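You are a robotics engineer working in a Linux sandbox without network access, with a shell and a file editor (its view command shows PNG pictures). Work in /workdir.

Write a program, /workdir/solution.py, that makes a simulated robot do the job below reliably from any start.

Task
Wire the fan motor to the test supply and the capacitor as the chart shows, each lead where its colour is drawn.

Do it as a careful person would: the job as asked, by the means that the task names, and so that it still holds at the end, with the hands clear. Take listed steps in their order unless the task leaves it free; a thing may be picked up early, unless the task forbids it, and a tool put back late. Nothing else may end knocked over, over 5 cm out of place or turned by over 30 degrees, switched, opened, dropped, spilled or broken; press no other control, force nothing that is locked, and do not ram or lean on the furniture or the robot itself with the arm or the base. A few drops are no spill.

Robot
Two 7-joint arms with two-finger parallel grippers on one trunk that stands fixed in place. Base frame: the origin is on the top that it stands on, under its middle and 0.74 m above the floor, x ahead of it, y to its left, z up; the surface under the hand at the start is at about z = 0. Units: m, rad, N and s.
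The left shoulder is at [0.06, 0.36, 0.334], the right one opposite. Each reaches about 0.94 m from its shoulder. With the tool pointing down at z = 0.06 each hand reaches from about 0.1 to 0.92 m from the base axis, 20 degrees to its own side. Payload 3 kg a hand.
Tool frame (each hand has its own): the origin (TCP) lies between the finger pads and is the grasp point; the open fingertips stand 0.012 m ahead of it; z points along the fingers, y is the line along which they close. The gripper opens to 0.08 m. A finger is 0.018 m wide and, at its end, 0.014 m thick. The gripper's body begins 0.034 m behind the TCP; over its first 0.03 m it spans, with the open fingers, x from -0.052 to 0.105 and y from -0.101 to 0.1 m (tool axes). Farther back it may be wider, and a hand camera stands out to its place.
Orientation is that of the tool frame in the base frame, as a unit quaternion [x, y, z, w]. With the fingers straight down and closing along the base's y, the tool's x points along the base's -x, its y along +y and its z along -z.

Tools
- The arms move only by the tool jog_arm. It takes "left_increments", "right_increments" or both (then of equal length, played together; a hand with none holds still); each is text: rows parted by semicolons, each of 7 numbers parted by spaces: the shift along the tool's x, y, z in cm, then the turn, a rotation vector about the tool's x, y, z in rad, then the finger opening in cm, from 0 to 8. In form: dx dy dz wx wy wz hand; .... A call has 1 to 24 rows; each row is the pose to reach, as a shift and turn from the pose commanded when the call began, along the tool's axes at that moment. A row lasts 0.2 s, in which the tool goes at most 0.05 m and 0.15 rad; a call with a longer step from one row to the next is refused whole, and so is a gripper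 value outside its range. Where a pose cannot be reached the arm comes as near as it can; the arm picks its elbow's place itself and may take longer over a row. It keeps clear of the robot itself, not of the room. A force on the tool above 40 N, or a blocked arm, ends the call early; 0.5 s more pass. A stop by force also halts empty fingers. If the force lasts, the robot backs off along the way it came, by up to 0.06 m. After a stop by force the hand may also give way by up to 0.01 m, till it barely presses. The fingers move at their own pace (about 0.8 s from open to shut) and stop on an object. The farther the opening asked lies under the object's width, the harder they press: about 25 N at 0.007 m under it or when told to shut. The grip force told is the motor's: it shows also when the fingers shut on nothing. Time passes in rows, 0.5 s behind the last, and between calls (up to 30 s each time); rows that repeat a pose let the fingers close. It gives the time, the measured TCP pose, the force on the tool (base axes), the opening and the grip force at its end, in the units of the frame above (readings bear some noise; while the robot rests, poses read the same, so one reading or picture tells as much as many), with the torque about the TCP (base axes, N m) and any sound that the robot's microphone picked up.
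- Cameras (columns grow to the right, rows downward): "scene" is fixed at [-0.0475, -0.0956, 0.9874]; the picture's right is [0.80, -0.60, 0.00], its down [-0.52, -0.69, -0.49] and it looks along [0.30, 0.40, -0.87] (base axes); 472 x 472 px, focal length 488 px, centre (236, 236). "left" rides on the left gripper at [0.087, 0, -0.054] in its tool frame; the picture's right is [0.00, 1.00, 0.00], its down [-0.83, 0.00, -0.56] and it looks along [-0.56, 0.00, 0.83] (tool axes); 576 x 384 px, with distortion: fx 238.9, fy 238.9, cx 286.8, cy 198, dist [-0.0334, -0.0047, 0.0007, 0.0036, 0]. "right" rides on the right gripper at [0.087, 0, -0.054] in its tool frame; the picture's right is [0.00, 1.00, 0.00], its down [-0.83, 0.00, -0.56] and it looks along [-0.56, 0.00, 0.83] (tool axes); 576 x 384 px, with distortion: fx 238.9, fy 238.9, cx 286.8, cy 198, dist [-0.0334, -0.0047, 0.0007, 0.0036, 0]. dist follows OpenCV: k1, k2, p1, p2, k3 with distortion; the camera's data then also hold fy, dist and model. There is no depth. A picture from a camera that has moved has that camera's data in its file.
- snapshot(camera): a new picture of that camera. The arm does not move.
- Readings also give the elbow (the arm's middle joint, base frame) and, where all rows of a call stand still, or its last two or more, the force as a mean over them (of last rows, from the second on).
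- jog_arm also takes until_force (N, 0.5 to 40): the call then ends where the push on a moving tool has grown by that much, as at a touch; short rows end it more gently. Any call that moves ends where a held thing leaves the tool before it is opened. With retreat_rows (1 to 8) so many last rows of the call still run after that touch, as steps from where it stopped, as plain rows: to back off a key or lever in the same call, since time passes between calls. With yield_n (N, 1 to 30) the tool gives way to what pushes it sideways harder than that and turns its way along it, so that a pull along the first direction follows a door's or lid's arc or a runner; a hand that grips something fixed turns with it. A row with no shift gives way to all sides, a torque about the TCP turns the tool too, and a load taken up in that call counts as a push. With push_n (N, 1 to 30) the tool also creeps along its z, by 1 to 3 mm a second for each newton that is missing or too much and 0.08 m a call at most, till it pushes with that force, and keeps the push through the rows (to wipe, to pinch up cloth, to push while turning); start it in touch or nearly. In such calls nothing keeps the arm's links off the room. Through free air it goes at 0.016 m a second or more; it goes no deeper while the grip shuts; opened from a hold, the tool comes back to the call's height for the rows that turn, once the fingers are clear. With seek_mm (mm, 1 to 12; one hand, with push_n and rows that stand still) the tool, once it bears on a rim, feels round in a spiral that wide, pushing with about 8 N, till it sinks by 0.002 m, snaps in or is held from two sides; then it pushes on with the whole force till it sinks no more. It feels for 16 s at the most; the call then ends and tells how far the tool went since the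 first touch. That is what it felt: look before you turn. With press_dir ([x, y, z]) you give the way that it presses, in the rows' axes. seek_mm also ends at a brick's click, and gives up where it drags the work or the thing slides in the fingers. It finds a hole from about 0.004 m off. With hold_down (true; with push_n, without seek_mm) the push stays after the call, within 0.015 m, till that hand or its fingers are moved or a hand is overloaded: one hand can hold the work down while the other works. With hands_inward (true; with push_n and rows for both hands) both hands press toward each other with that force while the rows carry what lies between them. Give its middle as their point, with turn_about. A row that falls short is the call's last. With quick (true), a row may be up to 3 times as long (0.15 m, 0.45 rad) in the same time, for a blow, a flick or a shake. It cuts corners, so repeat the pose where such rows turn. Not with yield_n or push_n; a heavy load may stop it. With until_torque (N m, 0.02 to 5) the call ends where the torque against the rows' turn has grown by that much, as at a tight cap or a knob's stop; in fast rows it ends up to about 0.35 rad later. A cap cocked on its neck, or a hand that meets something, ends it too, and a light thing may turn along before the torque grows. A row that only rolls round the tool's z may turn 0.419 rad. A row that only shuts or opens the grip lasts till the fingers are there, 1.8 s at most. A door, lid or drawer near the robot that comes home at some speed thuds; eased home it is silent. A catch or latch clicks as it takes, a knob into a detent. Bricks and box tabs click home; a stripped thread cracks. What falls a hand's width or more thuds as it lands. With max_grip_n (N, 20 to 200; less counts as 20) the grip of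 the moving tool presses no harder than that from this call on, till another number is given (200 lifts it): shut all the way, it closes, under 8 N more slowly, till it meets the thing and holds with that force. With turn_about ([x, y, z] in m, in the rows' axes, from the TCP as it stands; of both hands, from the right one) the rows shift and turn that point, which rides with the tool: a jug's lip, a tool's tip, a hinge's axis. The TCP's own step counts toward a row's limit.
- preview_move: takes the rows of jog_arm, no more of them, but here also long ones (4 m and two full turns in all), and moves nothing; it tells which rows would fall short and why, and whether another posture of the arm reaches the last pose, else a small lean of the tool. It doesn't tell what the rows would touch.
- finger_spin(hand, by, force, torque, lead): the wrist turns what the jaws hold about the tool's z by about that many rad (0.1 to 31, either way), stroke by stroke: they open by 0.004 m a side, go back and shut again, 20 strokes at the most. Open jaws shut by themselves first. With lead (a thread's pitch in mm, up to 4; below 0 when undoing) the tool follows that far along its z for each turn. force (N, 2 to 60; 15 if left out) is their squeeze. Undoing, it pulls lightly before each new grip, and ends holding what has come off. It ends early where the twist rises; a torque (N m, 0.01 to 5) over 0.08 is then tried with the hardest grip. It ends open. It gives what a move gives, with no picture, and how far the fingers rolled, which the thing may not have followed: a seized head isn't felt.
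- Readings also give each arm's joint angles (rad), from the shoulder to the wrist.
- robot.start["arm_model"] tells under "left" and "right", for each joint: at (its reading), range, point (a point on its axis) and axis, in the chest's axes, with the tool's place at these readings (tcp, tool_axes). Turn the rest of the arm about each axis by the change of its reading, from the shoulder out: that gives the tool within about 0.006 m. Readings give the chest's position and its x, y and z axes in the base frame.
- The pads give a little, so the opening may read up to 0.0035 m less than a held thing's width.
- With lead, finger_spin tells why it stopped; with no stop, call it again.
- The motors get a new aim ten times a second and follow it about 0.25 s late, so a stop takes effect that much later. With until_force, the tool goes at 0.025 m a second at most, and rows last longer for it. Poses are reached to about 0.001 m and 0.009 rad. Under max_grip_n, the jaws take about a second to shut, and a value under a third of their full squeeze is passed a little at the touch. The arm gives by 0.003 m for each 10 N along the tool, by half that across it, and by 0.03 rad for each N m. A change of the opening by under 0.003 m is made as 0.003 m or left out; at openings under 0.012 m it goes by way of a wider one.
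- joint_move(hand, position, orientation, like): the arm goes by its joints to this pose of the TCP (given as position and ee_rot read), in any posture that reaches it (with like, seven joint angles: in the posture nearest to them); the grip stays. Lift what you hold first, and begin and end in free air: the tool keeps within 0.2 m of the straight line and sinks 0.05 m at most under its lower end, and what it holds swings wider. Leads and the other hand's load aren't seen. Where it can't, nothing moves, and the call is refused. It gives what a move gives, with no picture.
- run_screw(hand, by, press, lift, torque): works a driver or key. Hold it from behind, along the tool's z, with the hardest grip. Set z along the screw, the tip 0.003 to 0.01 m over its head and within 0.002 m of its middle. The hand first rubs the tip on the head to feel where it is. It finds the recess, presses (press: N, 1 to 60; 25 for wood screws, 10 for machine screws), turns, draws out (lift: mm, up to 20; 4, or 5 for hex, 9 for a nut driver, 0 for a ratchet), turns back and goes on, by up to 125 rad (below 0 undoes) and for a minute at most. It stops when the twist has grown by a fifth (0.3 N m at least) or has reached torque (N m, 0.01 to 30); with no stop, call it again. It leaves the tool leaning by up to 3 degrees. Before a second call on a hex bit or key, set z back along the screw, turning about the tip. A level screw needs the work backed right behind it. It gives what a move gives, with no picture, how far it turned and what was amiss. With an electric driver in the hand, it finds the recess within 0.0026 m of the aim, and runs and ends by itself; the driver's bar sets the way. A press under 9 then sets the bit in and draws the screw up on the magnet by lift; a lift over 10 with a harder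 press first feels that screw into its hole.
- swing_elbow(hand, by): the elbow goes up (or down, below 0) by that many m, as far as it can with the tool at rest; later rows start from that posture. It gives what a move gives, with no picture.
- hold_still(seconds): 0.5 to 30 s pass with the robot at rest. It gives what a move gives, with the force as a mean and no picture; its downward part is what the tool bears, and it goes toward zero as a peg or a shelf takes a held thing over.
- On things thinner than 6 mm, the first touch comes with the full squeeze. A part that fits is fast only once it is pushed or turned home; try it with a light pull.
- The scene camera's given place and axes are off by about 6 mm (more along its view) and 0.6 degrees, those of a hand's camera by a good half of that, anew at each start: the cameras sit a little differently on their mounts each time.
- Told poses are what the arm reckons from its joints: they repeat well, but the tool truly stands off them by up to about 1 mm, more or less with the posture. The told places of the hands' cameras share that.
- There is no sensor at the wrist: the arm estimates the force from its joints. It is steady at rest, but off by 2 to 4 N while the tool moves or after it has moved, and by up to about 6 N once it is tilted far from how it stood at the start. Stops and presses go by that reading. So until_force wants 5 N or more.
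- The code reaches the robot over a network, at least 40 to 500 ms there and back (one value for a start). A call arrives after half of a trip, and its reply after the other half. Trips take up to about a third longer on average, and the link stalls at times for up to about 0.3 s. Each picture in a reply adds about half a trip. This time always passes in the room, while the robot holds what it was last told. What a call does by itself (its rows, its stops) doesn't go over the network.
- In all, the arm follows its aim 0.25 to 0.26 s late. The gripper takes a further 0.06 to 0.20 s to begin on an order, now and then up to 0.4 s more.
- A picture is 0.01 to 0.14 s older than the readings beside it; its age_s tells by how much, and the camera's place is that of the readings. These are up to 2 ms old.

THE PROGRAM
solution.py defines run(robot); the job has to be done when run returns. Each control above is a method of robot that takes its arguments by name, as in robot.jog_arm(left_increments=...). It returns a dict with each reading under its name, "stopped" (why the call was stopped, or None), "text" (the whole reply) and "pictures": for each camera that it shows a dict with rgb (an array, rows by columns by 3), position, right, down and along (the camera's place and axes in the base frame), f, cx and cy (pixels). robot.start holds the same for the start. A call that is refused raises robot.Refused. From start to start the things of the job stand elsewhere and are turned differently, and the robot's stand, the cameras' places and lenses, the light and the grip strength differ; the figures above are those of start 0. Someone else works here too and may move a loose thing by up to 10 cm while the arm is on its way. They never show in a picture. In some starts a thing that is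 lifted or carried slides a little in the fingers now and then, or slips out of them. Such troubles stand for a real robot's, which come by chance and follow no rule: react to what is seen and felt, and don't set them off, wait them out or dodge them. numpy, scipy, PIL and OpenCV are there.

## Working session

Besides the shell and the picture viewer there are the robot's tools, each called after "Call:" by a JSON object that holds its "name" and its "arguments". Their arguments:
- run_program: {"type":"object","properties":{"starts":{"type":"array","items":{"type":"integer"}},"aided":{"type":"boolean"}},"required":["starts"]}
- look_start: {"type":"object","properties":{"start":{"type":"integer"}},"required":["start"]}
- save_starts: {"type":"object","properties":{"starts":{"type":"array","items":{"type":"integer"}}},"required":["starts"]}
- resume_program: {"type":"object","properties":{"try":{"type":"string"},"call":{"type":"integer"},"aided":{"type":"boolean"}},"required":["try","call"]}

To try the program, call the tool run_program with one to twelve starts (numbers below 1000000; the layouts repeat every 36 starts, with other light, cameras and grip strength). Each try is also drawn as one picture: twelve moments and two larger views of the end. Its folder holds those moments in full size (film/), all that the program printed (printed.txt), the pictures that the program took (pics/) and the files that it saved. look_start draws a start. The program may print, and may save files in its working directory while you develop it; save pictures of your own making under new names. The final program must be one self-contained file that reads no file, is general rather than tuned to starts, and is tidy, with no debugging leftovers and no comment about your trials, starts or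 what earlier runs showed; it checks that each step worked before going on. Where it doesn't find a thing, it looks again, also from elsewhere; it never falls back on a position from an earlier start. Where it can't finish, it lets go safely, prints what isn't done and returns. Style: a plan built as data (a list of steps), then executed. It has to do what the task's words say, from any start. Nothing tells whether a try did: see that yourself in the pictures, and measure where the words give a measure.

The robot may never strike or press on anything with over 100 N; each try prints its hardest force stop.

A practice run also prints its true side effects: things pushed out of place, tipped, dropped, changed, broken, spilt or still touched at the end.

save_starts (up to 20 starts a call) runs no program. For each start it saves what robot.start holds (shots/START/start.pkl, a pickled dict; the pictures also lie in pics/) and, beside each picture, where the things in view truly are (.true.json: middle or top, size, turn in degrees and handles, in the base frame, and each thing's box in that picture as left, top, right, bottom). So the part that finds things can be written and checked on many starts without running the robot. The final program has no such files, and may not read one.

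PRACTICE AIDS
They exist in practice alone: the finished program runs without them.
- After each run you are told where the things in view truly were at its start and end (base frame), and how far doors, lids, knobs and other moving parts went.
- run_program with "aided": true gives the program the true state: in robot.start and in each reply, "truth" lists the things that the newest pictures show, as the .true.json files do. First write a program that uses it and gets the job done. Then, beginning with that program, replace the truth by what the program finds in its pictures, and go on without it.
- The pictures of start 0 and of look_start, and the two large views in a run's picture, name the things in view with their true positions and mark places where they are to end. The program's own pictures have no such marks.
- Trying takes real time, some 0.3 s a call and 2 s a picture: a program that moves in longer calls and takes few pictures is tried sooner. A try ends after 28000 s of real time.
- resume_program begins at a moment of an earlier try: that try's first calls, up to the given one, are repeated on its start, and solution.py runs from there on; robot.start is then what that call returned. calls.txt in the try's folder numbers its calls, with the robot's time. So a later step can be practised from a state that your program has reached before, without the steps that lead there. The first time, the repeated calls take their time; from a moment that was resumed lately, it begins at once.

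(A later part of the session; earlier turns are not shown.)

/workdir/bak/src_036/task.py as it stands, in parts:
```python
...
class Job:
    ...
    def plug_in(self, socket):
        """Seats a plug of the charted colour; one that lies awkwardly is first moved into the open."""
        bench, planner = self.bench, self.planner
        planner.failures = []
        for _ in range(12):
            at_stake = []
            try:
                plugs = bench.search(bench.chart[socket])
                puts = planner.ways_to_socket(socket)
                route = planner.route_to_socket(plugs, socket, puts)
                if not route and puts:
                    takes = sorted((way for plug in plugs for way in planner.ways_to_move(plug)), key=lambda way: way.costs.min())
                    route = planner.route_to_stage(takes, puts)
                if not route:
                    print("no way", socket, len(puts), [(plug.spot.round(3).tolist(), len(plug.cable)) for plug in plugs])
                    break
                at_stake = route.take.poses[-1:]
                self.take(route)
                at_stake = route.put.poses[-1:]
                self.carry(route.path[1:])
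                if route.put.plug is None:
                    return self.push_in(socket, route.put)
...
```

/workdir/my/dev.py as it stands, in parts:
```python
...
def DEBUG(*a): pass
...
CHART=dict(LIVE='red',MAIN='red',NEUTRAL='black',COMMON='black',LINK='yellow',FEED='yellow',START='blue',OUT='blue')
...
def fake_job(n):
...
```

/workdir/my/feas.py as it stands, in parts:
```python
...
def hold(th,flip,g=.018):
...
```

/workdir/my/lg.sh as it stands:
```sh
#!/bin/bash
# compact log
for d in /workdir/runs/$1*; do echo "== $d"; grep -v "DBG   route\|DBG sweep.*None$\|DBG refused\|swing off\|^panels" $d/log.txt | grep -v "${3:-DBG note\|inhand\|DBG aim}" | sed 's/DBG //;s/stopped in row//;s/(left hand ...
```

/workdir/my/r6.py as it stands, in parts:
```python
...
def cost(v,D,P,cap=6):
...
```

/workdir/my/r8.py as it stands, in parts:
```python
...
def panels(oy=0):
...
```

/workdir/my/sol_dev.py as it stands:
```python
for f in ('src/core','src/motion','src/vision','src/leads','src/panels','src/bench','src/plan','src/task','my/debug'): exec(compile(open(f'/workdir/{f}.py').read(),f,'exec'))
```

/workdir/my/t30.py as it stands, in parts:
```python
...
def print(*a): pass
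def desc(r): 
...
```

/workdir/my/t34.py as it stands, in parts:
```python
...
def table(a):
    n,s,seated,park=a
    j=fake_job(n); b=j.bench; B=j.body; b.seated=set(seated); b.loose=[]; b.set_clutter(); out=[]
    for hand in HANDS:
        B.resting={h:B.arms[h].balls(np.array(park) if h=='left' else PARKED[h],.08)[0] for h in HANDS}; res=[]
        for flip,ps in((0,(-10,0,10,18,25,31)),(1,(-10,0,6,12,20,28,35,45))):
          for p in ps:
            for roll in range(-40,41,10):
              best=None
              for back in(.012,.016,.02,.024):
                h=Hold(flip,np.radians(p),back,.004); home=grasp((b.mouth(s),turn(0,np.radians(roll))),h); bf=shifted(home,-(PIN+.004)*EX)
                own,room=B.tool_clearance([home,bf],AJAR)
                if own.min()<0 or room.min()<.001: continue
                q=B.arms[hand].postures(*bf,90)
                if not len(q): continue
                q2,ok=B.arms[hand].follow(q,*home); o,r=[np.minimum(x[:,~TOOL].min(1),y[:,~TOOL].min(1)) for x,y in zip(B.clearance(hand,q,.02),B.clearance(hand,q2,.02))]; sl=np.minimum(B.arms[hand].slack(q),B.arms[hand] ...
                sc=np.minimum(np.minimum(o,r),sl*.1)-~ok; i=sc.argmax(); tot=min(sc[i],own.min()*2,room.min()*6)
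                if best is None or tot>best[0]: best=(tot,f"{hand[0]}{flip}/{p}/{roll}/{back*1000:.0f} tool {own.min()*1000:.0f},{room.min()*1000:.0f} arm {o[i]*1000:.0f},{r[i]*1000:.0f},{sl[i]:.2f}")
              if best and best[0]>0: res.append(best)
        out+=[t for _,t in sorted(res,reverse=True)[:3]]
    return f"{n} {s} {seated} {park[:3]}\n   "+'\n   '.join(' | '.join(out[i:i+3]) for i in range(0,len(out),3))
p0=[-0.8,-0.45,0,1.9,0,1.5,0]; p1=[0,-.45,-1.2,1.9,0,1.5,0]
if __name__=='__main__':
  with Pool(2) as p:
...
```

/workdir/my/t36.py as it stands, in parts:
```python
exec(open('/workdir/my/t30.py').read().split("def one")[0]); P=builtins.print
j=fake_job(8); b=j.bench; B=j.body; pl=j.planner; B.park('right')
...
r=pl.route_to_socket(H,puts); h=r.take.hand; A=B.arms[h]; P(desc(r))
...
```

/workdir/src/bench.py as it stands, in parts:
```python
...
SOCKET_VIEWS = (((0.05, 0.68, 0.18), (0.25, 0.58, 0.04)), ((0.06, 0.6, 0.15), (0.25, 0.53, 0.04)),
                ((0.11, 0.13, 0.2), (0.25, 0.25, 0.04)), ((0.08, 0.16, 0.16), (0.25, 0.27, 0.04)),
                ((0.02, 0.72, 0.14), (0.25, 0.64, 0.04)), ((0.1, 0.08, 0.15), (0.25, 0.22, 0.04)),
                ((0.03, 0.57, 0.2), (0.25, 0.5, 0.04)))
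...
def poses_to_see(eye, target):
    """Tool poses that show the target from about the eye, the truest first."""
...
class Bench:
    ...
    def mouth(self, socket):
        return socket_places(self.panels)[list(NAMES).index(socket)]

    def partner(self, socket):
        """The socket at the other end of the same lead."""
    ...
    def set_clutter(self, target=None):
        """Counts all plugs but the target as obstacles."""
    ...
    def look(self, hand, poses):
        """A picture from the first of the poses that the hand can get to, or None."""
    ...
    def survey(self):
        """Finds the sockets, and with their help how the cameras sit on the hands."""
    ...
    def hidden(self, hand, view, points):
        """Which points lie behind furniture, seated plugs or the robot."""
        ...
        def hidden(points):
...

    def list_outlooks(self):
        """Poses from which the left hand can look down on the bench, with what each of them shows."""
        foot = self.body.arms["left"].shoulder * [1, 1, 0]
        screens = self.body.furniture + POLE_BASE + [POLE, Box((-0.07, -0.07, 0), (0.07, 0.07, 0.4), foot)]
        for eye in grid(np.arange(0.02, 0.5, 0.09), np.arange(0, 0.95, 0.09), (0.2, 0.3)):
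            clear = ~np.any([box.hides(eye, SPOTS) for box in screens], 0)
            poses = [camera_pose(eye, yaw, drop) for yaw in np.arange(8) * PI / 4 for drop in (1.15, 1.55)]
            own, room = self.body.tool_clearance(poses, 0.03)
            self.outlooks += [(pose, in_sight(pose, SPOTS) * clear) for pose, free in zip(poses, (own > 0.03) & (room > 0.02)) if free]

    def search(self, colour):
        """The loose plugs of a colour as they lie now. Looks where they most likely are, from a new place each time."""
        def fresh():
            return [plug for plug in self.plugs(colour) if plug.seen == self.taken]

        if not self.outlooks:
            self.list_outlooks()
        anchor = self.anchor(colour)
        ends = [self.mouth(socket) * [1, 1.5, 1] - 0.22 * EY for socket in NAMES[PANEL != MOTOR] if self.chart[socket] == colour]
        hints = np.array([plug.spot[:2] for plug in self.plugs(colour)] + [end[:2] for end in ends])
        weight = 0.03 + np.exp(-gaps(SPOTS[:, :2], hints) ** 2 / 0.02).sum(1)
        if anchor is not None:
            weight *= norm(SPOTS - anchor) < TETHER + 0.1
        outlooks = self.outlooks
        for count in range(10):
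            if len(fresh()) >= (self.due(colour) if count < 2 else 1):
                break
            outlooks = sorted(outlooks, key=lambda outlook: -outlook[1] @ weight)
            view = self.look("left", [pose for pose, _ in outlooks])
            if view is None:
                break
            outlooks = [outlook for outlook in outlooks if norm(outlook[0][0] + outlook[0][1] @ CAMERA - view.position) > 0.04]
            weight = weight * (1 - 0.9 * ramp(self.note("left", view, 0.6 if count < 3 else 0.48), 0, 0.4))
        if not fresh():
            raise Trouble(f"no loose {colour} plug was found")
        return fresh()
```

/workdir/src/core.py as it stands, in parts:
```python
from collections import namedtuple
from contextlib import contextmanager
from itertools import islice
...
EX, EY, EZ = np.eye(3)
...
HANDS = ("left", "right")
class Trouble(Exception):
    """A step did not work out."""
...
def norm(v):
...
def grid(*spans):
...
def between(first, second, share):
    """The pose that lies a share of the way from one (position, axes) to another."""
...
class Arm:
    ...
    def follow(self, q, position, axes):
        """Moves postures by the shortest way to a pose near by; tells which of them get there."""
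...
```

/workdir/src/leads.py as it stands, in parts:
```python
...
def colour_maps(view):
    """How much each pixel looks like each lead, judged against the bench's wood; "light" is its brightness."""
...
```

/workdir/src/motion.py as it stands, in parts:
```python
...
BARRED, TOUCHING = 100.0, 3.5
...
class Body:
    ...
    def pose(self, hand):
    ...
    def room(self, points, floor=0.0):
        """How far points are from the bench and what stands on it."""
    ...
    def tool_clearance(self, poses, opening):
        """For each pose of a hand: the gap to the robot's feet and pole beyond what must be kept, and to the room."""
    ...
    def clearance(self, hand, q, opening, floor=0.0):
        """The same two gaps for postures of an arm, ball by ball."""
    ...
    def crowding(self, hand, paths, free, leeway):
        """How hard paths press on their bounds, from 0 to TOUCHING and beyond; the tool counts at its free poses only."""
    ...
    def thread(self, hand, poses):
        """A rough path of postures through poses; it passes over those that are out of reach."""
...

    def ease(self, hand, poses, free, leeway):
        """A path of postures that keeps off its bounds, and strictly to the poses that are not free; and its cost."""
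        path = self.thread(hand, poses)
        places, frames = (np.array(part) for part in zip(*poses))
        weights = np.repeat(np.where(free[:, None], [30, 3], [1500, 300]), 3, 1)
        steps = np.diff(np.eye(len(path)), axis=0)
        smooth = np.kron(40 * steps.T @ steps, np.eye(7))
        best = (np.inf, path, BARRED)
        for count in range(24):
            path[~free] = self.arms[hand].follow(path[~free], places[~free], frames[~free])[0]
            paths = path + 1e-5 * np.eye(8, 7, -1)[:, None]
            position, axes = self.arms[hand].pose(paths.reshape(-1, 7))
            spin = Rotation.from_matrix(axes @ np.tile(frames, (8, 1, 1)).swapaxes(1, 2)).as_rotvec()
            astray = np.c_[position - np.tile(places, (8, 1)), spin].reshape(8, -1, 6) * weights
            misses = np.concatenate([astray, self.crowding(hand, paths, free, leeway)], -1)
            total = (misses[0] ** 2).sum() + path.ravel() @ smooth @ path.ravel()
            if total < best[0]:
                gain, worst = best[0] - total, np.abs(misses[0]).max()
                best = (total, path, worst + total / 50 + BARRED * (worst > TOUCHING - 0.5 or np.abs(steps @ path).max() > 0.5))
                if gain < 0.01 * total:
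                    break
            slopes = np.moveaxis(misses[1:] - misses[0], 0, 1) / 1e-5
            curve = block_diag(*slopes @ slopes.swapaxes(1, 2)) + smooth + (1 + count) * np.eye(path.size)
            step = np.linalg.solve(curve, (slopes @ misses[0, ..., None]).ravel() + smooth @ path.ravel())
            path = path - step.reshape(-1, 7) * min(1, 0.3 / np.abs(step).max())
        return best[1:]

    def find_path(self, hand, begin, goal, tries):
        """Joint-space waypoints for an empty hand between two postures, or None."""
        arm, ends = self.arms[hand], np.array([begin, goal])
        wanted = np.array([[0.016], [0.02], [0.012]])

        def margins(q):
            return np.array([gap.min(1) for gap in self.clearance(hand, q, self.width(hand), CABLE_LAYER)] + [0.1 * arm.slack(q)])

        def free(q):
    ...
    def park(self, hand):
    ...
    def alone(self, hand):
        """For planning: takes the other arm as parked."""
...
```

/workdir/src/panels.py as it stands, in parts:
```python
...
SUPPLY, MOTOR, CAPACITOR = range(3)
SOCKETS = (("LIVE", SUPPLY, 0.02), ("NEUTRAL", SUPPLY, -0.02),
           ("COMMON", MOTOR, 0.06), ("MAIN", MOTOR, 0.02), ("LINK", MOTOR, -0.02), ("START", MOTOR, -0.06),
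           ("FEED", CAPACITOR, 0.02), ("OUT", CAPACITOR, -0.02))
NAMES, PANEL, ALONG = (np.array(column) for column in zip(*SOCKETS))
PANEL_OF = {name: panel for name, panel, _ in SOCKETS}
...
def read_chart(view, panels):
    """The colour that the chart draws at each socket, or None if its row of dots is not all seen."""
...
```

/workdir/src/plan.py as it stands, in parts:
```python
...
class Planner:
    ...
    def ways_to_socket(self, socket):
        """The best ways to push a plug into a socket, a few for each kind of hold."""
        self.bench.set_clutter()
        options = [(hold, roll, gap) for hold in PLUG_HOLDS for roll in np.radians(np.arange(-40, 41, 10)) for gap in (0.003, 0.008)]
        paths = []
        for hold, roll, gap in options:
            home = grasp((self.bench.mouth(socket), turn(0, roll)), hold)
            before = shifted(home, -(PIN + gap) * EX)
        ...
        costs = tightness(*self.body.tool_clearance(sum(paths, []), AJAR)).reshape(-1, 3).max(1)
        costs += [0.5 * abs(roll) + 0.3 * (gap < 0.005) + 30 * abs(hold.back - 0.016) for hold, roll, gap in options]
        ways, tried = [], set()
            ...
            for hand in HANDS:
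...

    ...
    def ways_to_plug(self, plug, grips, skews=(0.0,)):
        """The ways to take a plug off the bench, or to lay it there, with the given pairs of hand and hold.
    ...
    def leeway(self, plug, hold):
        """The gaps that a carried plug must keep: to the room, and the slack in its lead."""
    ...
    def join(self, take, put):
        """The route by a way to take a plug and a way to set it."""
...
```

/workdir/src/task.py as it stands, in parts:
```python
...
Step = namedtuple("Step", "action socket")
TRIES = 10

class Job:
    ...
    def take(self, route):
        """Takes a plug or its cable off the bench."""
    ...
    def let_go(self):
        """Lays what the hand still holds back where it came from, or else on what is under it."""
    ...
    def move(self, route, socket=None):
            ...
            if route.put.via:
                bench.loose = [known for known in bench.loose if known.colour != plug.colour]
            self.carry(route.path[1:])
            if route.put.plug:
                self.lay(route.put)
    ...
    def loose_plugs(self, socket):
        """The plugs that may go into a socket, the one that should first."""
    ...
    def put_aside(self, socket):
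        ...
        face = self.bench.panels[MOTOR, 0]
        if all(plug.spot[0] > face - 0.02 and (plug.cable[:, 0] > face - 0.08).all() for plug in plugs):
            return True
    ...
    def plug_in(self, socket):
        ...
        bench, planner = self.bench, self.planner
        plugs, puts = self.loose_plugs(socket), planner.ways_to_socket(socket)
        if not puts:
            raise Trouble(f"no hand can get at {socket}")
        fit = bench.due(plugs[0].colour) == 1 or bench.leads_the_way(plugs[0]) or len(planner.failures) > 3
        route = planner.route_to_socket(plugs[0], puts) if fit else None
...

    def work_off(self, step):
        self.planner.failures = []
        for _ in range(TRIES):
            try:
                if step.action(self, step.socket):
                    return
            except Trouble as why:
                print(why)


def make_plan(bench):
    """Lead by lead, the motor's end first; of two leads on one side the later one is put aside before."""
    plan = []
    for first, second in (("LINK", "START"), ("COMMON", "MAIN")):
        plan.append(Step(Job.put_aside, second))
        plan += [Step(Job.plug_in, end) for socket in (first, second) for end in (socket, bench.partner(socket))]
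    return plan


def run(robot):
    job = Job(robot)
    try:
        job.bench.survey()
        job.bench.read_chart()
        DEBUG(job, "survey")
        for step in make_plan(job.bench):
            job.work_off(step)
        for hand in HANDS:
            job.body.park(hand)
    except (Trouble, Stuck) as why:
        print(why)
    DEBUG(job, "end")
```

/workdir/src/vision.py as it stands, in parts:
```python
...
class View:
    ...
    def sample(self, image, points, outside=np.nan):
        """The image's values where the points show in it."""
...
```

```bash
cd /workdir
python - <<'E'
s=open('/workdir/src/motion.py').read()
a=s.index('    def ease('); b=s.index('    def find_path(')
s=s[:a]+'''    def ease(self, hand, poses, free, leeway):
        """A path of postures that keeps off its bounds, and strictly to the poses that are not free; and its cost."""
        arm, path = self.arms[hand], self.thread(hand, poses)
        places, frames = (np.array(part) for part in zip(*poses))
        weights = np.repeat(np.where(free[:, None], [30, 3], [1500, 300]), 3, 1)
        nodes = np.eye(len(path))
        steps = np.diff(nodes, axis=0)
        smooth = np.kron(40 * steps.T @ steps, np.eye(7))
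        blend = np.vstack([nodes, (nodes[1:] + nodes[:-1])[free[1:] | free[:-1]] / 2])
        spread, between_nodes = np.kron(blend, np.eye(7)), len(blend) - len(path)
        best = (np.inf, path, BARRED)
        for count in range(24):
            path[~free] = arm.follow(path[~free], places[~free], frames[~free])[0]
            paths = blend @ path + 1e-5 * np.eye(8, 7, -1)[:, None]
            position, axes = arm.pose(paths[:, :len(path)].reshape(-1, 7))
            spin = Rotation.from_matrix(axes @ np.tile(frames, (8, 1, 1)).swapaxes(1, 2)).as_rotvec()
            astray = np.c_[position - np.tile(places, (8, 1)), spin].reshape(8, -1, 6) * weights
            misses = np.concatenate([np.pad(astray, ((0, 0), (0, between_nodes), (0, 0))),
                                     self.crowding(hand, paths, np.r_[free, [True] * between_nodes], leeway)], -1)
            total = (misses[0] ** 2).sum() + path.ravel() @ smooth @ path.ravel()
            if total < best[0]:
                gain, worst = best[0] - total, np.abs(misses[0]).max()
                best = (total, path, worst + total / 50 + BARRED * (worst > TOUCHING - 0.5 or np.abs(steps @ path).max() > 0.5))
                if gain < 0.01 * total:
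                    break
            slopes = np.moveaxis(misses[1:] - misses[0], 0, 1) / 1e-5
            curve = spread.T @ block_diag(*slopes @ slopes.swapaxes(1, 2)) @ spread + smooth + (1 + count) * np.eye(path.size)
            step = np.linalg.solve(curve, spread.T @ (slopes @ misses[0, ..., None]).ravel() + smooth @ path.ravel())
            path = path - step.reshape(-1, 7) * min(1, 0.3 / np.abs(step).max())
        return best[1:]

'''+s[b:]
open('/workdir/src/motion.py','w').write(s)
E
sed -i 's/^FROM_RIGHT = .*/FROM_RIGHT = ((-0.045, -0.52, HANGING, 90), (-0.045, -0.45, 0.33, 90), (-0.04, -0.35, 0.19, 75), (-0.025, -0.27, 0.1, 15),\n              (-0.025, -0.19, 0.08, 0))/; s/^HOVER, LOW, HANGING = .*/HOVER, LOW, HANGING = 0.06, 0.035, 0.43/' src/plan.py
cat >> my/t36.py <<'E'
b.set_clutter(H); ps=[A.pose(q) for q in r.path]; fine=[between(a,c,s) for a,c in zip(ps,ps[1:]) for s in np.arange(8)/8]
L=pl.leeway(H,r.take.hold)(np.array([p for p,_ in fine]),np.array([a for _,a in fine])); own,room=B.tool_clearance(fine,.013)
P('fine plug',L[8:,:3].min().round(4),'tool',own.min().round(4),room.min().round(4),'longest',max(norm(a[0]-c[0]) for a,c in zip(ps,ps[1:])).round(3))
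E
time python my/t36.py | tail -28
```

```text
left 0 31 0.012 -20.0 3.3 [-2.42  0.57  0.8   2.85 -2.67 -0.27  1.13]
left 1 35 0.012 -20.0 5.9 [ 0.47 -0.82 -1.87  2.86  2.67 -0.26 -0.83]
l1/20/-20:9
[-1.08  0.59  2.21  2.8  -0.78  1.24 -0.09] [0.223 0.136 0.182] [74. -4. -3.] own 71 L5 tool 97 room 117 L8 [0.23 0.11 0.19]
[-1.11  0.52  2.23  2.84 -0.84  1.15 -0.11] [0.228 0.139 0.165] [70. -5. -6.] own 59 L5 tool 103 room 101 L8 [0.23 0.11 0.17]
[-1.13  0.41  2.24  2.87 -0.94  1.02 -0.1 ] [0.239 0.136 0.143] [65. -6. -9.] own 45 L5 tool 111 room 83 L8 [0.22 0.12 0.15]
[-1.16  0.25  2.24  2.89 -1.1   0.82 -0.07] [0.254 0.129 0.116] [ 58.  -7. -13.] own 26 L5 tool 114 room 64 L8 [0.23 0.12 0.12]
[-1.21  0.03  2.22  2.84 -1.35  0.53 -0.02] [0.28  0.099 0.091] [ 47.  -5. -17.] own 19 L5 tool 130 room 65 L8 [0.28 0.15 0.18]
[-1.22 -0.15  2.08  2.77 -1.76  0.14  0.05] [0.293 0.086 0.074] [ 30.   1. -16.] own 18 L5 tool 127 room 43 L8 [0.21 0.15 0.11]
[-1.14 -0.22  1.85  2.78 -2.1  -0.16  0.1 ] [0.267 0.132 0.071] [ 19.  10. -10.] own 19 L5 tool 84 room 25 L8 [0.32 0.18 0.15]
[-0.99 -0.23  1.69  2.81 -2.26 -0.32  0.11] [0.229 0.156 0.08 ] [12. 17. -6.] own 24 L5 tool 52 room 19 L8 [0.3  0.19 0.15]
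[-0.9  -0.24  1.55  2.83 -2.36 -0.38  0.1 ] [0.223 0.182 0.087] [ 9. 19. -3.] own 24 L6 tool 38 room 19 L8 [0.29 0.21 0.16]
[-0.83 -0.22  1.45  2.83 -2.44 -0.4   0.05] [0.223 0.189 0.094] [ 5. 20. -3.] own 18 L6 tool 41 room 25 L8 [0.3  0.21 0.16]
[-0.78 -0.17  1.3   2.81 -2.52 -0.44 -0.04] [0.235 0.197 0.106] [-1. 22. -5.] own 19 L6 tool 55 room 34 L8 [0.31 0.21 0.17]
[-0.84 -0.13  1.09  2.82 -2.61 -0.44 -0.17] [0.263 0.25  0.11 ] [ 2. 22. -6.] own 17 L6 tool 64 room 31 L8 [0.25 0.23 0.14]
[-0.88 -0.07  0.94  2.82 -2.64 -0.4  -0.35] [0.284 0.281 0.106] [ 0. 20. -8.] own 22 L6 tool 64 room 26 L8 [0.27 0.27 0.14]
[-0.93  0.03  0.82  2.84 -2.66 -0.37 -0.53] [0.269 0.3   0.093] [ -3.  22. -12.] own 18 L6 tool 43 room 21 L8 [0.25 0.29 0.11]
[-1.    0.1   0.74  2.85 -2.67 -0.36 -0.71] [0.262 0.315 0.083] [ -5.  22. -15.] own 19 L6 tool 33 room 27 L8 [0.25 0.42 0.12]
[-1.11  0.14  0.67  2.86 -2.66 -0.35 -0.89] [0.258 0.339 0.079] [ -6.  21. -18.] own 21 L6 tool 26 room 22 L8 [0.25 0.44 0.11]
[-1.24  0.16  0.63  2.87 -2.66 -0.36 -1.06] [0.254 0.361 0.079] [ -6.  19. -19.] own 23 L6 tool 21 room 22 L8 [0.24 0.47 0.11]
[-1.37  0.18  0.61  2.86 -2.66 -0.38 -1.25] [0.252 0.381 0.08 ] [ -8.  16. -20.] own 26 L6 tool 19 room 19 L8 [0.23 0.4  0.09]
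[-1.49  0.21  0.61  2.85 -2.69 -0.4  -1.45] [0.242 0.395 0.082] [-13.  12. -21.] own 23 L7 tool 14 room 22 L8 [0.24 0.5  0.1 ]
[-1.73  0.21  0.52  2.85 -2.69 -0.38 -1.58] [0.218 0.456 0.077] [ -0.  11. -19.] own 28 L7 tool 17 room 44 L8 [0.28 0.49 0.15]
[-1.91  0.3   0.55  2.84 -2.64 -0.36 -1.72] [0.222 0.468 0.072] [  3.   6. -20.] own 34 L7 tool 22 room 46 L8 [0.28 0.51 0.15]
[-2.06  0.4   0.63  2.82 -2.61 -0.32 -1.9 ] [0.234 0.47  0.07 ] [ -0.   0. -20.] own 35 L7 tool 20 room 40 L8 [0.21 0.49 0.07]
[[-2.8623 -1.7279 -2.8623  0.1047 -2.8623 -0.576  -3.6477]
 [ 2.8623  1.7279  2.8623  3.0369  2.8623  3.1241  2.0769]]
fine plug 0.0068 tool 0.0122 0.0177 longest 0.062
real	0m18.137s
user	0m23.739s
sys	0m0.303s
```

```bash
cd /workdir; cat > my/t37.py <<'E'
exec(open('/workdir/my/t34.py').read().split("p0=")[0].replace('range(-40,41,10)','range(-40,61,10)').replace('(-10,0,6,12,20,28,35,45)','(-20,-10,0,6,12,20,28,35,45)'))
p1=[0,-.3,-1.0,1.9,0,1.5,0]; p2=[1.0,-.3,0,1.9,0,1.5,0]
if __name__=='__main__':
  with Pool(2) as p:
    for o in p.imap(table,[(5,'LINK',[],p1),(5,'LINK',[],p2),(5,'FEED',[],p1),(5,'OUT',['FEED'],p1)]): P(o,flush=True)
E
OMP_NUM_THREADS=1 python my/t37.py
```

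```text
5 LINK [] [0, -0.3, -1.0]
   l0/18/-20/12 tool 18,5 arm 54,34,0.26 | l0/10/-20/24 tool 20,6 arm 61,28,0.25 | l1/20/-20/20 tool 16,7 arm 28,64,0.25
5 LINK [] [1.0, -0.3, 0]
   l0/18/-20/12 tool 18,5 arm 54,34,0.26 | l0/10/-20/24 tool 20,6 arm 61,28,0.25 | l1/20/-20/20 tool 16,7 arm 28,64,0.25
5 FEED [] [0, -0.3, -1.0]
   l0/10/20/24 tool 24,6 arm 47,43,0.24 | l0/10/10/20 tool 18,5 arm 36,40,0.21 | l0/18/20/12 tool 22,5 arm 20,46,0.16
   r1/28/40/16 tool 33,11 arm 46,57,0.57 | r0/25/30/12 tool 20,7 arm 61,57,0.48 | r1/35/40/12 tool 27,9 arm 38,64,0.68
5 OUT ['FEED'] [0, -0.3, -1.0]
   l0/10/10/20 tool 42,7 arm 56,48,0.30 | l0/18/10/12 tool 39,5 arm 37,56,0.26 | l1/0/40/24 tool 79,5 arm 26,49,0.26
   r0/18/30/24 tool 51,13 arm 66,65,0.67 | r1/20/30/20 tool 52,13 arm 62,65,0.75 | r1/12/30/24 tool 57,13 arm 87,59,0.78
```

```bash
cd /workdir; python - <<'E'
def sub(f,a,b):
    s=open(f).read(); assert s.count(a)==1,(f,a,s.count(a)); open(f,'w').write(s.replace(a,b))
sub('src/core.py','from contextlib import contextmanager','from contextlib import contextmanager, suppress')
sub('src/plan.py','for gap in (0.003, 0.008)]','for gap in (0.004, 0.011)]')
sub('src/plan.py','0.3 * (gap < 0.005)','0.8 * (gap < 0.005)')
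sub('src/panels.py','NAMES, PANEL, ALONG = (np.array(column) for column in zip(*SOCKETS))','NAMES = [name for name, _, _ in SOCKETS]\nPANEL, ALONG = (np.array([socket[k] for socket in SOCKETS]) for k in (1, 2))')
sub('src/bench.py','list(NAMES).index(socket)','NAMES.index(socket)')
sub('src/bench.py','for socket in NAMES[PANEL != MOTOR] if self.chart[socket] == colour]','for socket in NAMES\n                if self.chart[socket] == colour and PANEL_OF[socket] != MOTOR]')
sub('src/bench.py','''    def list_outlooks(self):''','''    def inspect(self):
        """Looks at the sockets again; one that shows no plug of its colour is no longer counted as wired."""
        matches = {}
        for eye, target in SOCKET_VIEWS:
            near = [socket for socket in self.seated if norm(self.mouth(socket) - target) < 0.2 and matches.get(socket, 0) < 0.4]
            view = near and self.look("left", poses_to_see(eye, target))
            for socket in near if view else ():
                points = self.mouth(socket) + grid(np.linspace(-0.024, -0.006, 4), (-0.003, 0.003), [HALF + 0.001])
                values = view.sample(colour_maps(view)[self.chart[socket]], points - 0.001 * EZ)[~self.hidden("left", view, points)]
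                if len(values) > 4 and np.isfinite(values).all():
                    matches[socket] = max(matches.get(socket, 0), values.mean())
        print("DBG inspect", {k: round(float(v), 2) for k, v in matches.items()})
        self.seated -= {socket for socket, match in matches.items() if match < 0.15}

    def list_outlooks(self):''')
s=open('src/task.py').read()
a=s.index('    def work_off(')
s=s[:a]+'''    def work_off(self, step):
        self.planner.failures = []
        for _ in range(TRIES):
            if step.socket in self.bench.seated or self.body.state["time_s"] > PATIENCE:
                return
            try:
                if step.action(self, step.socket):
                    return
            except Trouble as why:
                print(why)

    def stand_clear(self):
        with suppress(Trouble, Stuck):
            if self.held:
                self.let_go()
        for hand in HANDS:
            with suppress(Trouble, Stuck):
                self.body.park(hand)


def make_plan(bench):
    """Lead by lead, the motor's end first; of two leads on one side the later one is put aside before."""
    plan = []
    for first, second in (("LINK", "START"), ("COMMON", "MAIN")):
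        plan.append(Step(Job.put_aside, second))
        plan += [Step(Job.plug_in, end) for socket in (first, second) for end in (socket, bench.partner(socket))]
    return plan


def run(robot):
    job = Job(robot)
    bench = job.bench
    try:
        bench.survey()
        bench.read_chart()
        DEBUG(job, "survey")
        for _ in range(2):
            for step in make_plan(bench):
                job.work_off(step)
            bench.inspect()
            if bench.seated == set(NAMES):
                break
    except (Trouble, Stuck) as why:
        print(why)
    job.stand_clear()
    DEBUG(job, "end")
    missing = [socket for socket in NAMES if socket not in bench.seated]
    print("Not wired: " + ", ".join(missing) if missing else "All four leads are plugged in as the chart shows.")
'''
open('src/task.py','w').write(s)
sub('src/task.py','TRIES = 10','TRIES = 8\nPATIENCE = 3000  # seconds after which nothing new is begun')
sub('src/task.py','''        if all(plug.spot[0] > face - 0.02 and''','''        if self.bench.partner(socket) in self.bench.seated or all(plug.spot[0] > face - 0.02 and''')
sub('src/task.py','''                bench.loose = [known for known in bench.loose if known.colour != plug.colour]
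''','''                bench.loose = [known for known in bench.loose if known.colour != plug.colour]
                bench.moved.pop(plug.colour, None)
''')
sub('src/task.py','''        plugs, puts = self.loose_plugs(socket), planner.ways_to_socket(socket)
        if not puts:
            raise Trouble(f"no hand can get at {socket}")
''','''        puts = planner.ways_to_socket(socket)
        if not puts:
            print(f"no hand can get at {socket}")
            return True
        plugs = self.loose_plugs(socket)
''')
E
cat > my/build.py <<'E'
import re,ast
HEAD='''"""Wires the fan motor to the test supply and the capacitor as the chart shows.

The hand cameras find the sockets, read the chart and find the loose plugs. A plan of steps then seats the plugs one by
one. Each is taken, carried on a route that lays its lead clear of the robot, and pushed in until it snaps.
"""
'''
s=''.join(open(f'/workdir/src/{f}.py').read() for f in ('core','motion','vision','leads','panels','bench','plan','task'))
s=''.join(l for l in s.splitlines(True) if 'DBG' not in l and 'DEBUG(' not in l)
s=HEAD+s; ast.parse(s); open('/workdir/my/final.py','w').write(s); print(len(s.splitlines()),'lines; longest',max(map(len,s.splitlines())))
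E
python my/build.py; python -m pyflakes my/final.py 2>&1 | head; cp my/sol_dev.py solution.py
```

```text
1669 lines; longest 155
python3.13: No module named pyflakes
```

Call:
{"name": "run_program", "arguments": {"starts": [3,6], "aided": true}}

```text
start 3: the program ran to its end; ended at 813 s after 298 calls; force stops 0; side effects: none; picture: runs/039_start3/film.png
truly, at the start (base frame, m): black patch lead middle [0.034, 0.794, 0.003]; black plug middle [0.057, 0.682, 0.007], turned -156.0 degrees; black plug middle [0.104, 0.704, 0.007], turned -156.0 degrees; red patch lead middle [0.466, 0.865, 0.003]; red plug middle [0.382, 0.788, 0.007], turned 146.0 degrees; red plug middle [0.425, 0.758, 0.007], turned 146.0 degrees; yellow patch lead middle [0.128, 0.006, 0.003]; blue patch lead middle [0.336, 0.007, 0.003]; blue plug middle [0.287, 0.11, 0.007], turned 12.0 degrees; blue plug middle [0.338, 0.121, 0.007], turned 12.0 degrees
truly, at the end (base frame, m): black patch lead middle [0.142, 0.583, 0.019]; black plug middle [0.248, 0.55, 0.042], turned -90.0 degrees; black plug middle [0.248, 0.625, 0.042], turned -90.0 degrees; red patch lead middle [0.145, 0.585, 0.022]; red plug middle [0.248, 0.51, 0.042], turned -90.0 degrees; red plug middle [0.248, 0.665, 0.042], turned -90.0 degrees; yellow patch lead middle [0.182, 0.346, 0.018]; yellow plug middle [0.248, 0.245, 0.042], turned -90.0 degrees; yellow plug middle [0.248, 0.47, 0.042], turned -90.0 degrees; blue patch lead middle [0.207, 0.322, 0.023]; blue plug middle [0.248, 0.205, 0.042], turned -91.0 degrees; blue plug middle [0.248, 0.43, 0.042], turned -90.0 degrees
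All four leads are plugged in as the chart shows.

start 6: the program ran to its end; ended at 924 s after 368 calls; force stops 0; side effects: none; picture: runs/039_start6/film.png
truly, at the start (base frame, m): black patch lead middle [0.178, 0.784, 0.003]; black plug middle [0.117, 0.688, 0.007], turned 161.0 degrees; black plug middle [0.166, 0.671, 0.007], turned 161.0 degrees; red patch lead middle [0.428, 0.875, 0.003]; red plug middle [0.36, 0.783, 0.007], turned 157.0 degrees; red plug middle [0.408, 0.763, 0.007], turned 157.0 degrees; yellow patch lead middle [0.252, 0.045, 0.003]; yellow plug middle [0.177, 0.131, 0.007], turned 28.0 degrees; yellow plug middle [0.223, 0.155, 0.007], turned 28.0 degrees; blue patch lead middle [0.345, -0.033, 0.003]; blue plug middle [0.366, 0.079, 0.007], turned -24.0 degrees; blue plug middle [0.413, 0.058, 0.007], turned -24.0 degrees
truly, at the end (base frame, m): black patch lead middle [0.141, 0.584, 0.019]; black plug middle [0.248, 0.55, 0.042], turned -90.0 degrees; black plug middle [0.248, 0.625, 0.042], turned -90.0 degrees; red patch lead middle [0.145, 0.585, 0.022]; red plug middle [0.248, 0.51, 0.042], turned -90.0 degrees; red plug middle [0.248, 0.665, 0.042], turned -90.0 degrees; yellow patch lead middle [0.221, 0.357, 0.026]; yellow plug middle [0.248, 0.245, 0.042], turned -90.0 degrees; yellow plug middle [0.248, 0.47, 0.042], turned -90.0 degrees; blue patch lead middle [0.209, 0.32, 0.019]; blue plug middle [0.248, 0.205, 0.042], turned -91.0 degrees; blue plug middle [0.248, 0.43, 0.042], turned -90.0 degrees
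All four leads are plugged in as the chart shows.
```

```bash
cd /workdir; cp -r src bak/src_039; cp my/final.py bak/final_039.py; bash my/lg.sh 039 150 "DBG note\|DBG aim\|DBG seek"
```

```text
== /workdir/runs/039_start3
GO yellow(0.225,0.085,50) l1/20 -> socket cost 9.7 t 75 snap 8
 grip inhand [0.9 1.2 0.8] tilt 90 w 0.0123 t 112.5
 before inhand [ 0.9 -0.9 0.3] tilt 90 w 0.0123 t 181.4
push LINK [-2.2 1.4 0.8] True [0.1, -1.1, 0.5] : the force on the tool changed by as much
GO yellow(0.131,0.136,-97) r1/0 -> socket cost 12.3 t 217 snap 10
 grip inhand [3. 0.5 0.4] tilt 90 w 0.0123 t 243.5
 before inhand [ 3.2 -0.6 -0. ] tilt 90 w 0.0123 t 264.1
push FEED [-3.4 1. 0.3] True [-0.3, -1.8, 1.2] ): the force on the tool changed by as muc
GO blue(0.337,0.132,101) r1/0 skew -> socket cost 10.9 t 294 snap 12
 grip inhand [ 4.2 -0.2 -0. ] tilt 90 w 0.0123 t 325.2
 before inhand [ 5.4 -0.2 0.2] tilt 90 w 0.0123 t 380.9
push START [-5.8 1.3 0.3] True [0.8, 0.5, -0.2] d): the force on the tool changed by as mu
GO blue(0.144,0.091,-86) r1/6 -> socket cost 4.8 t 412 snap 14
 grip inhand [ 3.4 -0.3 0.4] tilt 89 w 0.0123 t 440.3
 before inhand [3.2 0. 0.6] tilt 90 w 0.0123 t 457.3
push OUT [-4.5 1.2 -0.3] True [-0.4, 0.8, 1.3] d): the force on the tool changed by as mu
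GO black(0.061,0.672,-67) l1/20 -> socket cost 3.1 t 490 snap 18
 grip inhand [ 2.4 -0.9 0.4] tilt 90 w 0.0123 t 506.2
 before inhand [ 1.5 -0.6 -0.5] tilt 90 w 0.0123 t 568.2
push COMMON [-1.8 1.4 0.7] True [1.5, -0.9, -0.5] : the force on the tool changed by as much
GO black(0.165,0.811,72) l1/35 -> socket cost 1.5 t 593 snap 21
 grip inhand [ 0.2 -0. -0.2] tilt 90 w 0.0123 t 607.8
 before inhand [ 1.8 -0.1 0.1] tilt 91 w 0.0123 t 622.7
push NEUTRAL [-3.5 0.9 0.7] True [-0.5, -0.9, 0.7] : the force on the tool changed by as much
GO red(0.375,0.778,-124) l0/10 -> socket cost 4.1 t 643 snap 23
 grip inhand [-1.6 -0.2 1.2] tilt 90 w 0.0123 t 654.9
 before inhand [-2.7 0. 0.6] tilt 90 w 0.0123 t 716.0
push MAIN [1. 1.5 0.4] True [2.5, 1.0, 0.1] : the force on the tool changed by as much
GO red(0.171,0.766,67) l1/35 -> socket cost 1.8 t 737 snap 25
 grip inhand [1. 1.3 0.4] tilt 90 w 0.0123 t 757.2
 before inhand [ 0.1 0.2 -0.2] tilt 90 w 0.0123 t 768.3
push LIVE [-2.3 -0.3 0.7] True [-0.7, 0.0, 0.6] ): the force on the tool changed by as muc
inspect {'COMMON': 0.57, 'MAIN': 0.89, 'START': 0.57, 'NEUTRAL': 0.73, 'LIVE': 0.96, 'LINK': 0.99, 'OUT': 0.94, 'FEED': 0.93}
end 812.7 ['COMMON', 'FEED', 'LINK', 'LIVE', 'MAIN', 'NEUTRAL', 'OUT', 'START']
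All four leads are plugged in as the chart shows.
== /workdir/runs/039_start6
GO yellow(0.216,0.164,118) l1/35 -> socket cost 11.5 t 74 snap 8
 grip inhand [2. 0.2 0.6] tilt 90 w 0.0122 t 111.5
 before inhand [2.7 0.5 0.5] tilt 93 w 0.0122 t 189.3
push LINK [-1.5 0.5 0.3] True [-0.9, 4.2, -1.5] : the force on the tool changed by as much
GO yellow(0.143,0.144,-97) l1/0 -> (0.220,0.160,-10) cost 4.3 t 214 snap 10
 grip inhand [ 2.4 -0. 0.4] tilt 90 w 0.0122 t 244.5
GO yellow(0.215,0.146,-68) l0/-40 -> (0.170,0.135,-70) cost 1.2 t 278 snap 12
 grip inhand [-0.5 -0.2 0.4] tilt 90 w 0.0122 t 300.5
GO yellow(0.170,0.137,-72) l0/10 skew -> socket cost 12.1 t 312 snap 14
 grip inhand [ 0.9 0.3 -0. ] tilt 90 w 0.0122 t 338.1
 before inhand [ 0.9 -0.2 0. ] tilt 90 w 0.0122 t 380.8
push FEED [-0.5 1.1 0. ] True [1.2, 2.4, -1.1] : the force on the tool changed by as much
GO blue(0.418,0.069,64) r1/0 -> socket cost 9.2 t 406 snap 16
 grip inhand [ 2.6 0.2 -0. ] tilt 90 w 0.0122 t 434.9
 before inhand [ 2.5 -0.3 -0.2] tilt 90 w 0.0122 t 490.5
push START [-2.5 0.7 0.1] True [-28.1, -4.4, 1.6] 
GO blue(0.142,0.104,-90) r1/6 -> socket cost 4.8 t 522 snap 18
 grip inhand [3.2 0.2 0.4] tilt 90 w 0.0122 t 548.2
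 before inhand [ 3.8 0.3 -0.2] tilt 90 w 0.0122 t 564.5
push OUT [-2.4 -0.4 0.6] True [-1.9, 2.9, -3.5] d): the force on the tool changed by as mu
GO black(0.111,0.676,-108) l1/20 -> socket cost 3.0 t 593 snap 21
 grip inhand [1.5 0.2 0.3] tilt 90 w 0.0122 t 607.6
 before inhand [ 2.2 0.7 -0.2] tilt 90 w 0.0122 t 668.8
push COMMON [-0.8 0.5 -0.3] True [0.7, 2.6, 1.0] : the force on the tool changed by as much
GO black(0.168,0.822,75) l1/35 -> socket cost 1.6 t 707 snap 25
 grip inhand [2.9 0.8 0.6] tilt 90 w 0.0122 t 719.6
 before inhand [ 2.7 0.3 -0.2] tilt 90 w 0.0122 t 734.0
push NEUTRAL [-1.5 -0.2 -0. ] True [-1.5, 4.6, -0.3] : the force on the tool changed by as much
GO red(0.355,0.772,-111) l0/10 -> socket cost 4.1 t 761 snap 27
 grip inhand [-0.8 -0.3 0.8] tilt 90 w 0.0122 t 772.1
 before inhand [ 0.5 1.2 -0. ] tilt 91 w 0.0122 t 824.4
push MAIN [ 0.6 0.2 -0. ] True [-2.8, 3.5, 0.0] : the force on the tool changed by as much
GO red(0.163,0.763,72) l1/35 -> socket cost 2.0 t 845 snap 29
 grip inhand [3.8 0.1 1.1] tilt 90 w 0.0122 t 865.6
 before inhand [3.5 0.8 0.9] tilt 90 w 0.0122 t 876.7
push LIVE [-2.4 -0.1 0.8] True [-2.8, 5.1, 0.3] ): the force on the tool changed by as muc
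inspect {'COMMON': 0.66, 'LINK': 1.0, 'MAIN': 0.86, 'START': 0.6, 'NEUTRAL': 0.78, 'LIVE': 0.99, 'FEED': 0.96, 'OUT': 0.98}
end 923.4 ['COMMON', 'FEED', 'LINK', 'LIVE', 'MAIN', 'NEUTRAL', 'OUT', 'START']
All four leads are plugged in as the chart shows.
```

View /workdir/runs/039_start6/film.png

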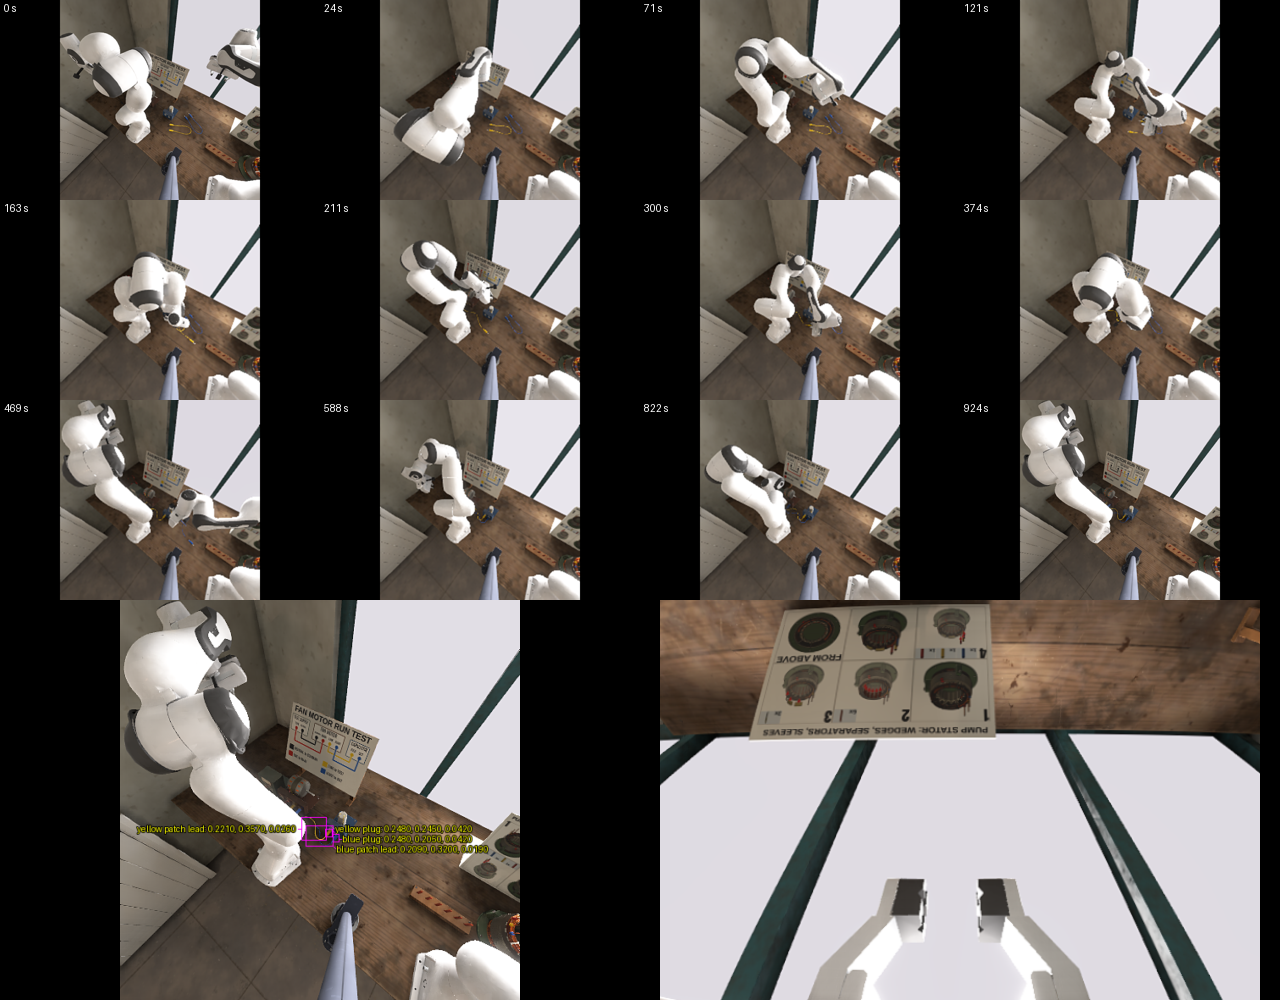

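```bash
cd /workdir; ls -l --time-style=full-iso runs/007_start*/film.png | awk '{print $7,$9}' | sort | cut -c1-8,19-; ls -l --time-style=full-iso runs/039_start*/{film.png,cal.json} bak/src_037/task.py my/build.py| awk '{print $7,$9}'; ls -d runs/* | sed 's/_start.*//' | uniq -c | awk '$1>2'
```

```text
00:00:00 runs/007_start0/film.png
00:00:00 runs/007_start1/film.png
00:00:00 runs/007_start10/film.png
00:00:00 runs/007_start11/film.png
00:00:00 runs/007_start2/film.png
00:00:00 runs/007_start3/film.png
00:00:00 runs/007_start4/film.png
00:00:00 runs/007_start5/film.png
00:00:00 runs/007_start6/film.png
00:00:00 runs/007_start7/film.png
00:00:00 runs/007_start8/film.png
00:00:00 runs/007_start9/film.png
01:49:15.482978333 bak/src_037/task.py
02:43:02.605569050 my/build.py
02:44:14.579503119 runs/039_start3/cal.json
00:00:00.000000000 runs/039_start3/film.png
02:44:15.152576979 runs/039_start6/cal.json
00:00:00.000000000 runs/039_start6/film.png
     12 runs/007
      3 runs/022
```

```bash
cd /workdir; grep -n "DBG   route\|^GO" runs/039_start6/log.txt | sed -n '5,40p' | cut -c1-140; cat > my/t38.py <<'E'
exec(open('/workdir/my/t30.py').read().split("def one")[0]); P=builtins.print
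n,s=int(sys.argv[1]),sys.argv[2]; spot=np.array([float(a) for a in sys.argv[3:6]])*[1,1,PI/180]
j=fake_job(n); b=j.bench; B=j.body; pl=j.planner; order=['LINK','FEED','START','OUT','COMMON','NEUTRAL','MAIN','LIVE']; b.seated=set(order[:order.index(s)])
H=Plug(CHART[s],spot,np.zeros((0,3)),0); b.loose=[H]; puts=pl.ways_to_socket(s); b.set_clutter(H)
takes=pl.ways_to_plug(H,{p[:2] for p in puts},SKEWS)
for t in takes:
  for p in puts:
    if t[:2]==p[:2]:
        r=pl.join(t,p); h=t.hand; A=B.arms[h]
        with B.alone(h): own,room=B.clearance(h,r.path[2:-1],.013)
        i=np.unravel_index(own.argmin(),own.shape); k=np.unravel_index(room.argmin(),room.shape); sl=np.minimum(r.path-A.range[:,0],A.range[:,1]-r.path); m=np.unravel_index(sl.argmin(),sl.shape)
        P(desc(r),t.hold.back,'take %.1f put %.1f'%(t.costs.min(),p.costs.min()),'own %.0f@%d L%d'%(own[i]*1e3,i[0],BALL_LINK[i[1]]),'room %.0f@%d L%d'%(room[k]*1e3,k[0],BALL_LINK[k[1]]),'slack %.2f@%d j%d'%(sl[m],m[0],m[1]+1),'step %.2f'%np.abs(np.diff(r.path[1:],axis=0)).max(),len(r.path),'q7',r.path[[0,-1],6].round(2))
E
OMP_NUM_THREADS=1 python my/t38.py 6 FEED .143 .144 -97
```

```text
11:DBG   route yellow [0.216 0.164 2.064] left 1 20 0.02 None cost 2.8 2.2 6.6 50
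12:DBG   route yellow [0.216 0.164 2.064] left 0 10 0.016 None cost 3.0 2.0 116.5 50
13:DBG   route yellow [0.216 0.164 2.064] left 0 18 0.016 None cost 3.1 1.2 114.4 50
14:GO yellow(0.216,0.164,118) l1/35  -> socket cost 11.5 t 74 snap 8
34:DBG   route yellow [0.143 0.144 4.581] right 1 0 0.024 None cost 1.9 6.8 104.3 18
35:DBG   route yellow [ 0.12   0.185 -3.316] left 0 10 0.02 None cost 4.1 1.8 113.4 26
36:DBG   route yellow [ 0.12   0.185 -3.316] right 1 20 0.024 None cost 4.2 2.5 2.3 27
37:DBG   route yellow [0.143 0.144 4.581] left 0 0 0.022 None cost 0.7 4.3 104.7 13
38:DBG   route yellow [0.143 0.144 4.581] left 1 0 0.022 None cost 0.6 5.1 104.4 13
39:DBG   route yellow [0.143 0.144 4.581] left 0 0 0.012 None cost 0.5 5.5 105.0 13
40:DBG   route yellow [ 0.22   0.16  -0.175] left 0 10 0.02 None cost 0.8 1.8 4.6 28
41:DBG   route yellow [ 0.22   0.16  -0.175] left 0 10 0.024 None cost 0.9 2.1 4.2 28
42:DBG   route yellow [0.143 0.144 4.581] left 1 0 0.012 None cost 0.4 0.4 3.0 14
43:DBG   route yellow [0.143 0.144 4.581] left 0 0 0.022 None cost 0.7 0.6 103.4 14
44:DBG   route yellow [0.143 0.144 4.581] left 1 0 0.022 None cost 0.6 0.5 103.3 14
45:GO yellow(0.143,0.144,-97) l1/0  -> (0.220,0.160,-10) cost 4.3 t 214 snap 10
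59:DBG   route yellow [ 0.17   0.135 -1.222] left 0 10 0.02 None cost 3.2 1.8 4.2 21
60:DBG   route yellow [ 0.17   0.135 -1.222] left 0 10 0.024 None cost 3.1 2.1 4.2 21
61:DBG   route yellow [0.215 0.146 5.098] left 0 -40 0.012 None cost 0.2 0.2 0.4 5
62:GO yellow(0.215,0.146,-68) l0/-40  -> (0.170,0.135,-70) cost 1.2 t 278 snap 12
68:DBG   route yellow [0.17  0.137 5.026] left 0 10 0.02 None cost 5.1 1.8 4.8 24
69:DBG   route yellow [0.17  0.137 5.026] left 0 10 0.024 None cost 6.0 2.1 5.8 24
70:DBG   route yellow [0.17  0.137 5.026] right 1 0 0.024 None cost 3.0 6.8 104.4 24
71:GO yellow(0.170,0.137,-72) l0/10 skew -> socket cost 12.1 t 312 snap 14
93:DBG   route blue [0.418 0.069 1.118] left 1 6 0.016 None cost 0.1 5.7 108.0 51
94:DBG   route blue [0.418 0.069 1.118] right 1 0 0.02 None cost 1.3 5.3 2.3 52
95:GO blue(0.418,0.069,64) r1/0  -> socket cost 9.2 t 406 snap 16
110:DBG   route blue [0.142 0.104 4.72 ] left 1 0 0.024 None cost 0.2 1.8 4.7 22
111:DBG   route blue [0.142 0.104 4.72 ] right 1 6 0.024 None cost 1.5 1.7 1.4 22
112:GO blue(0.142,0.104,-90) r1/6  -> socket cost 4.8 t 522 snap 18
124:DBG   route black [0.111 0.676 4.402] left 1 20 0.016 None cost 0.1 0.6 2.2 45
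125:GO black(0.111,0.676,-108) l1/20  -> socket cost 3.0 t 593 snap 21
146:DBG   route black [0.168 0.822 1.302] left 1 35 0.016 None cost 0.4 0.2 0.7 18
147:GO black(0.168,0.822,75) l1/35  -> socket cost 1.6 t 707 snap 25
158:DBG   route red [0.355 0.772 4.35 ] left 0 10 0.016 None cost 0.1 2.0 1.9 46
159:GO red(0.355,0.772,-111) l0/10  -> socket cost 4.1 t 761 snap 27
r1/0/-20:113 0.024 take 1.9 put 6.8 own 18@4 L8 room 19@4 L8 slack 0.19@17 j2 step 0.17 18 q7 [ 0.68 -1.18]
```

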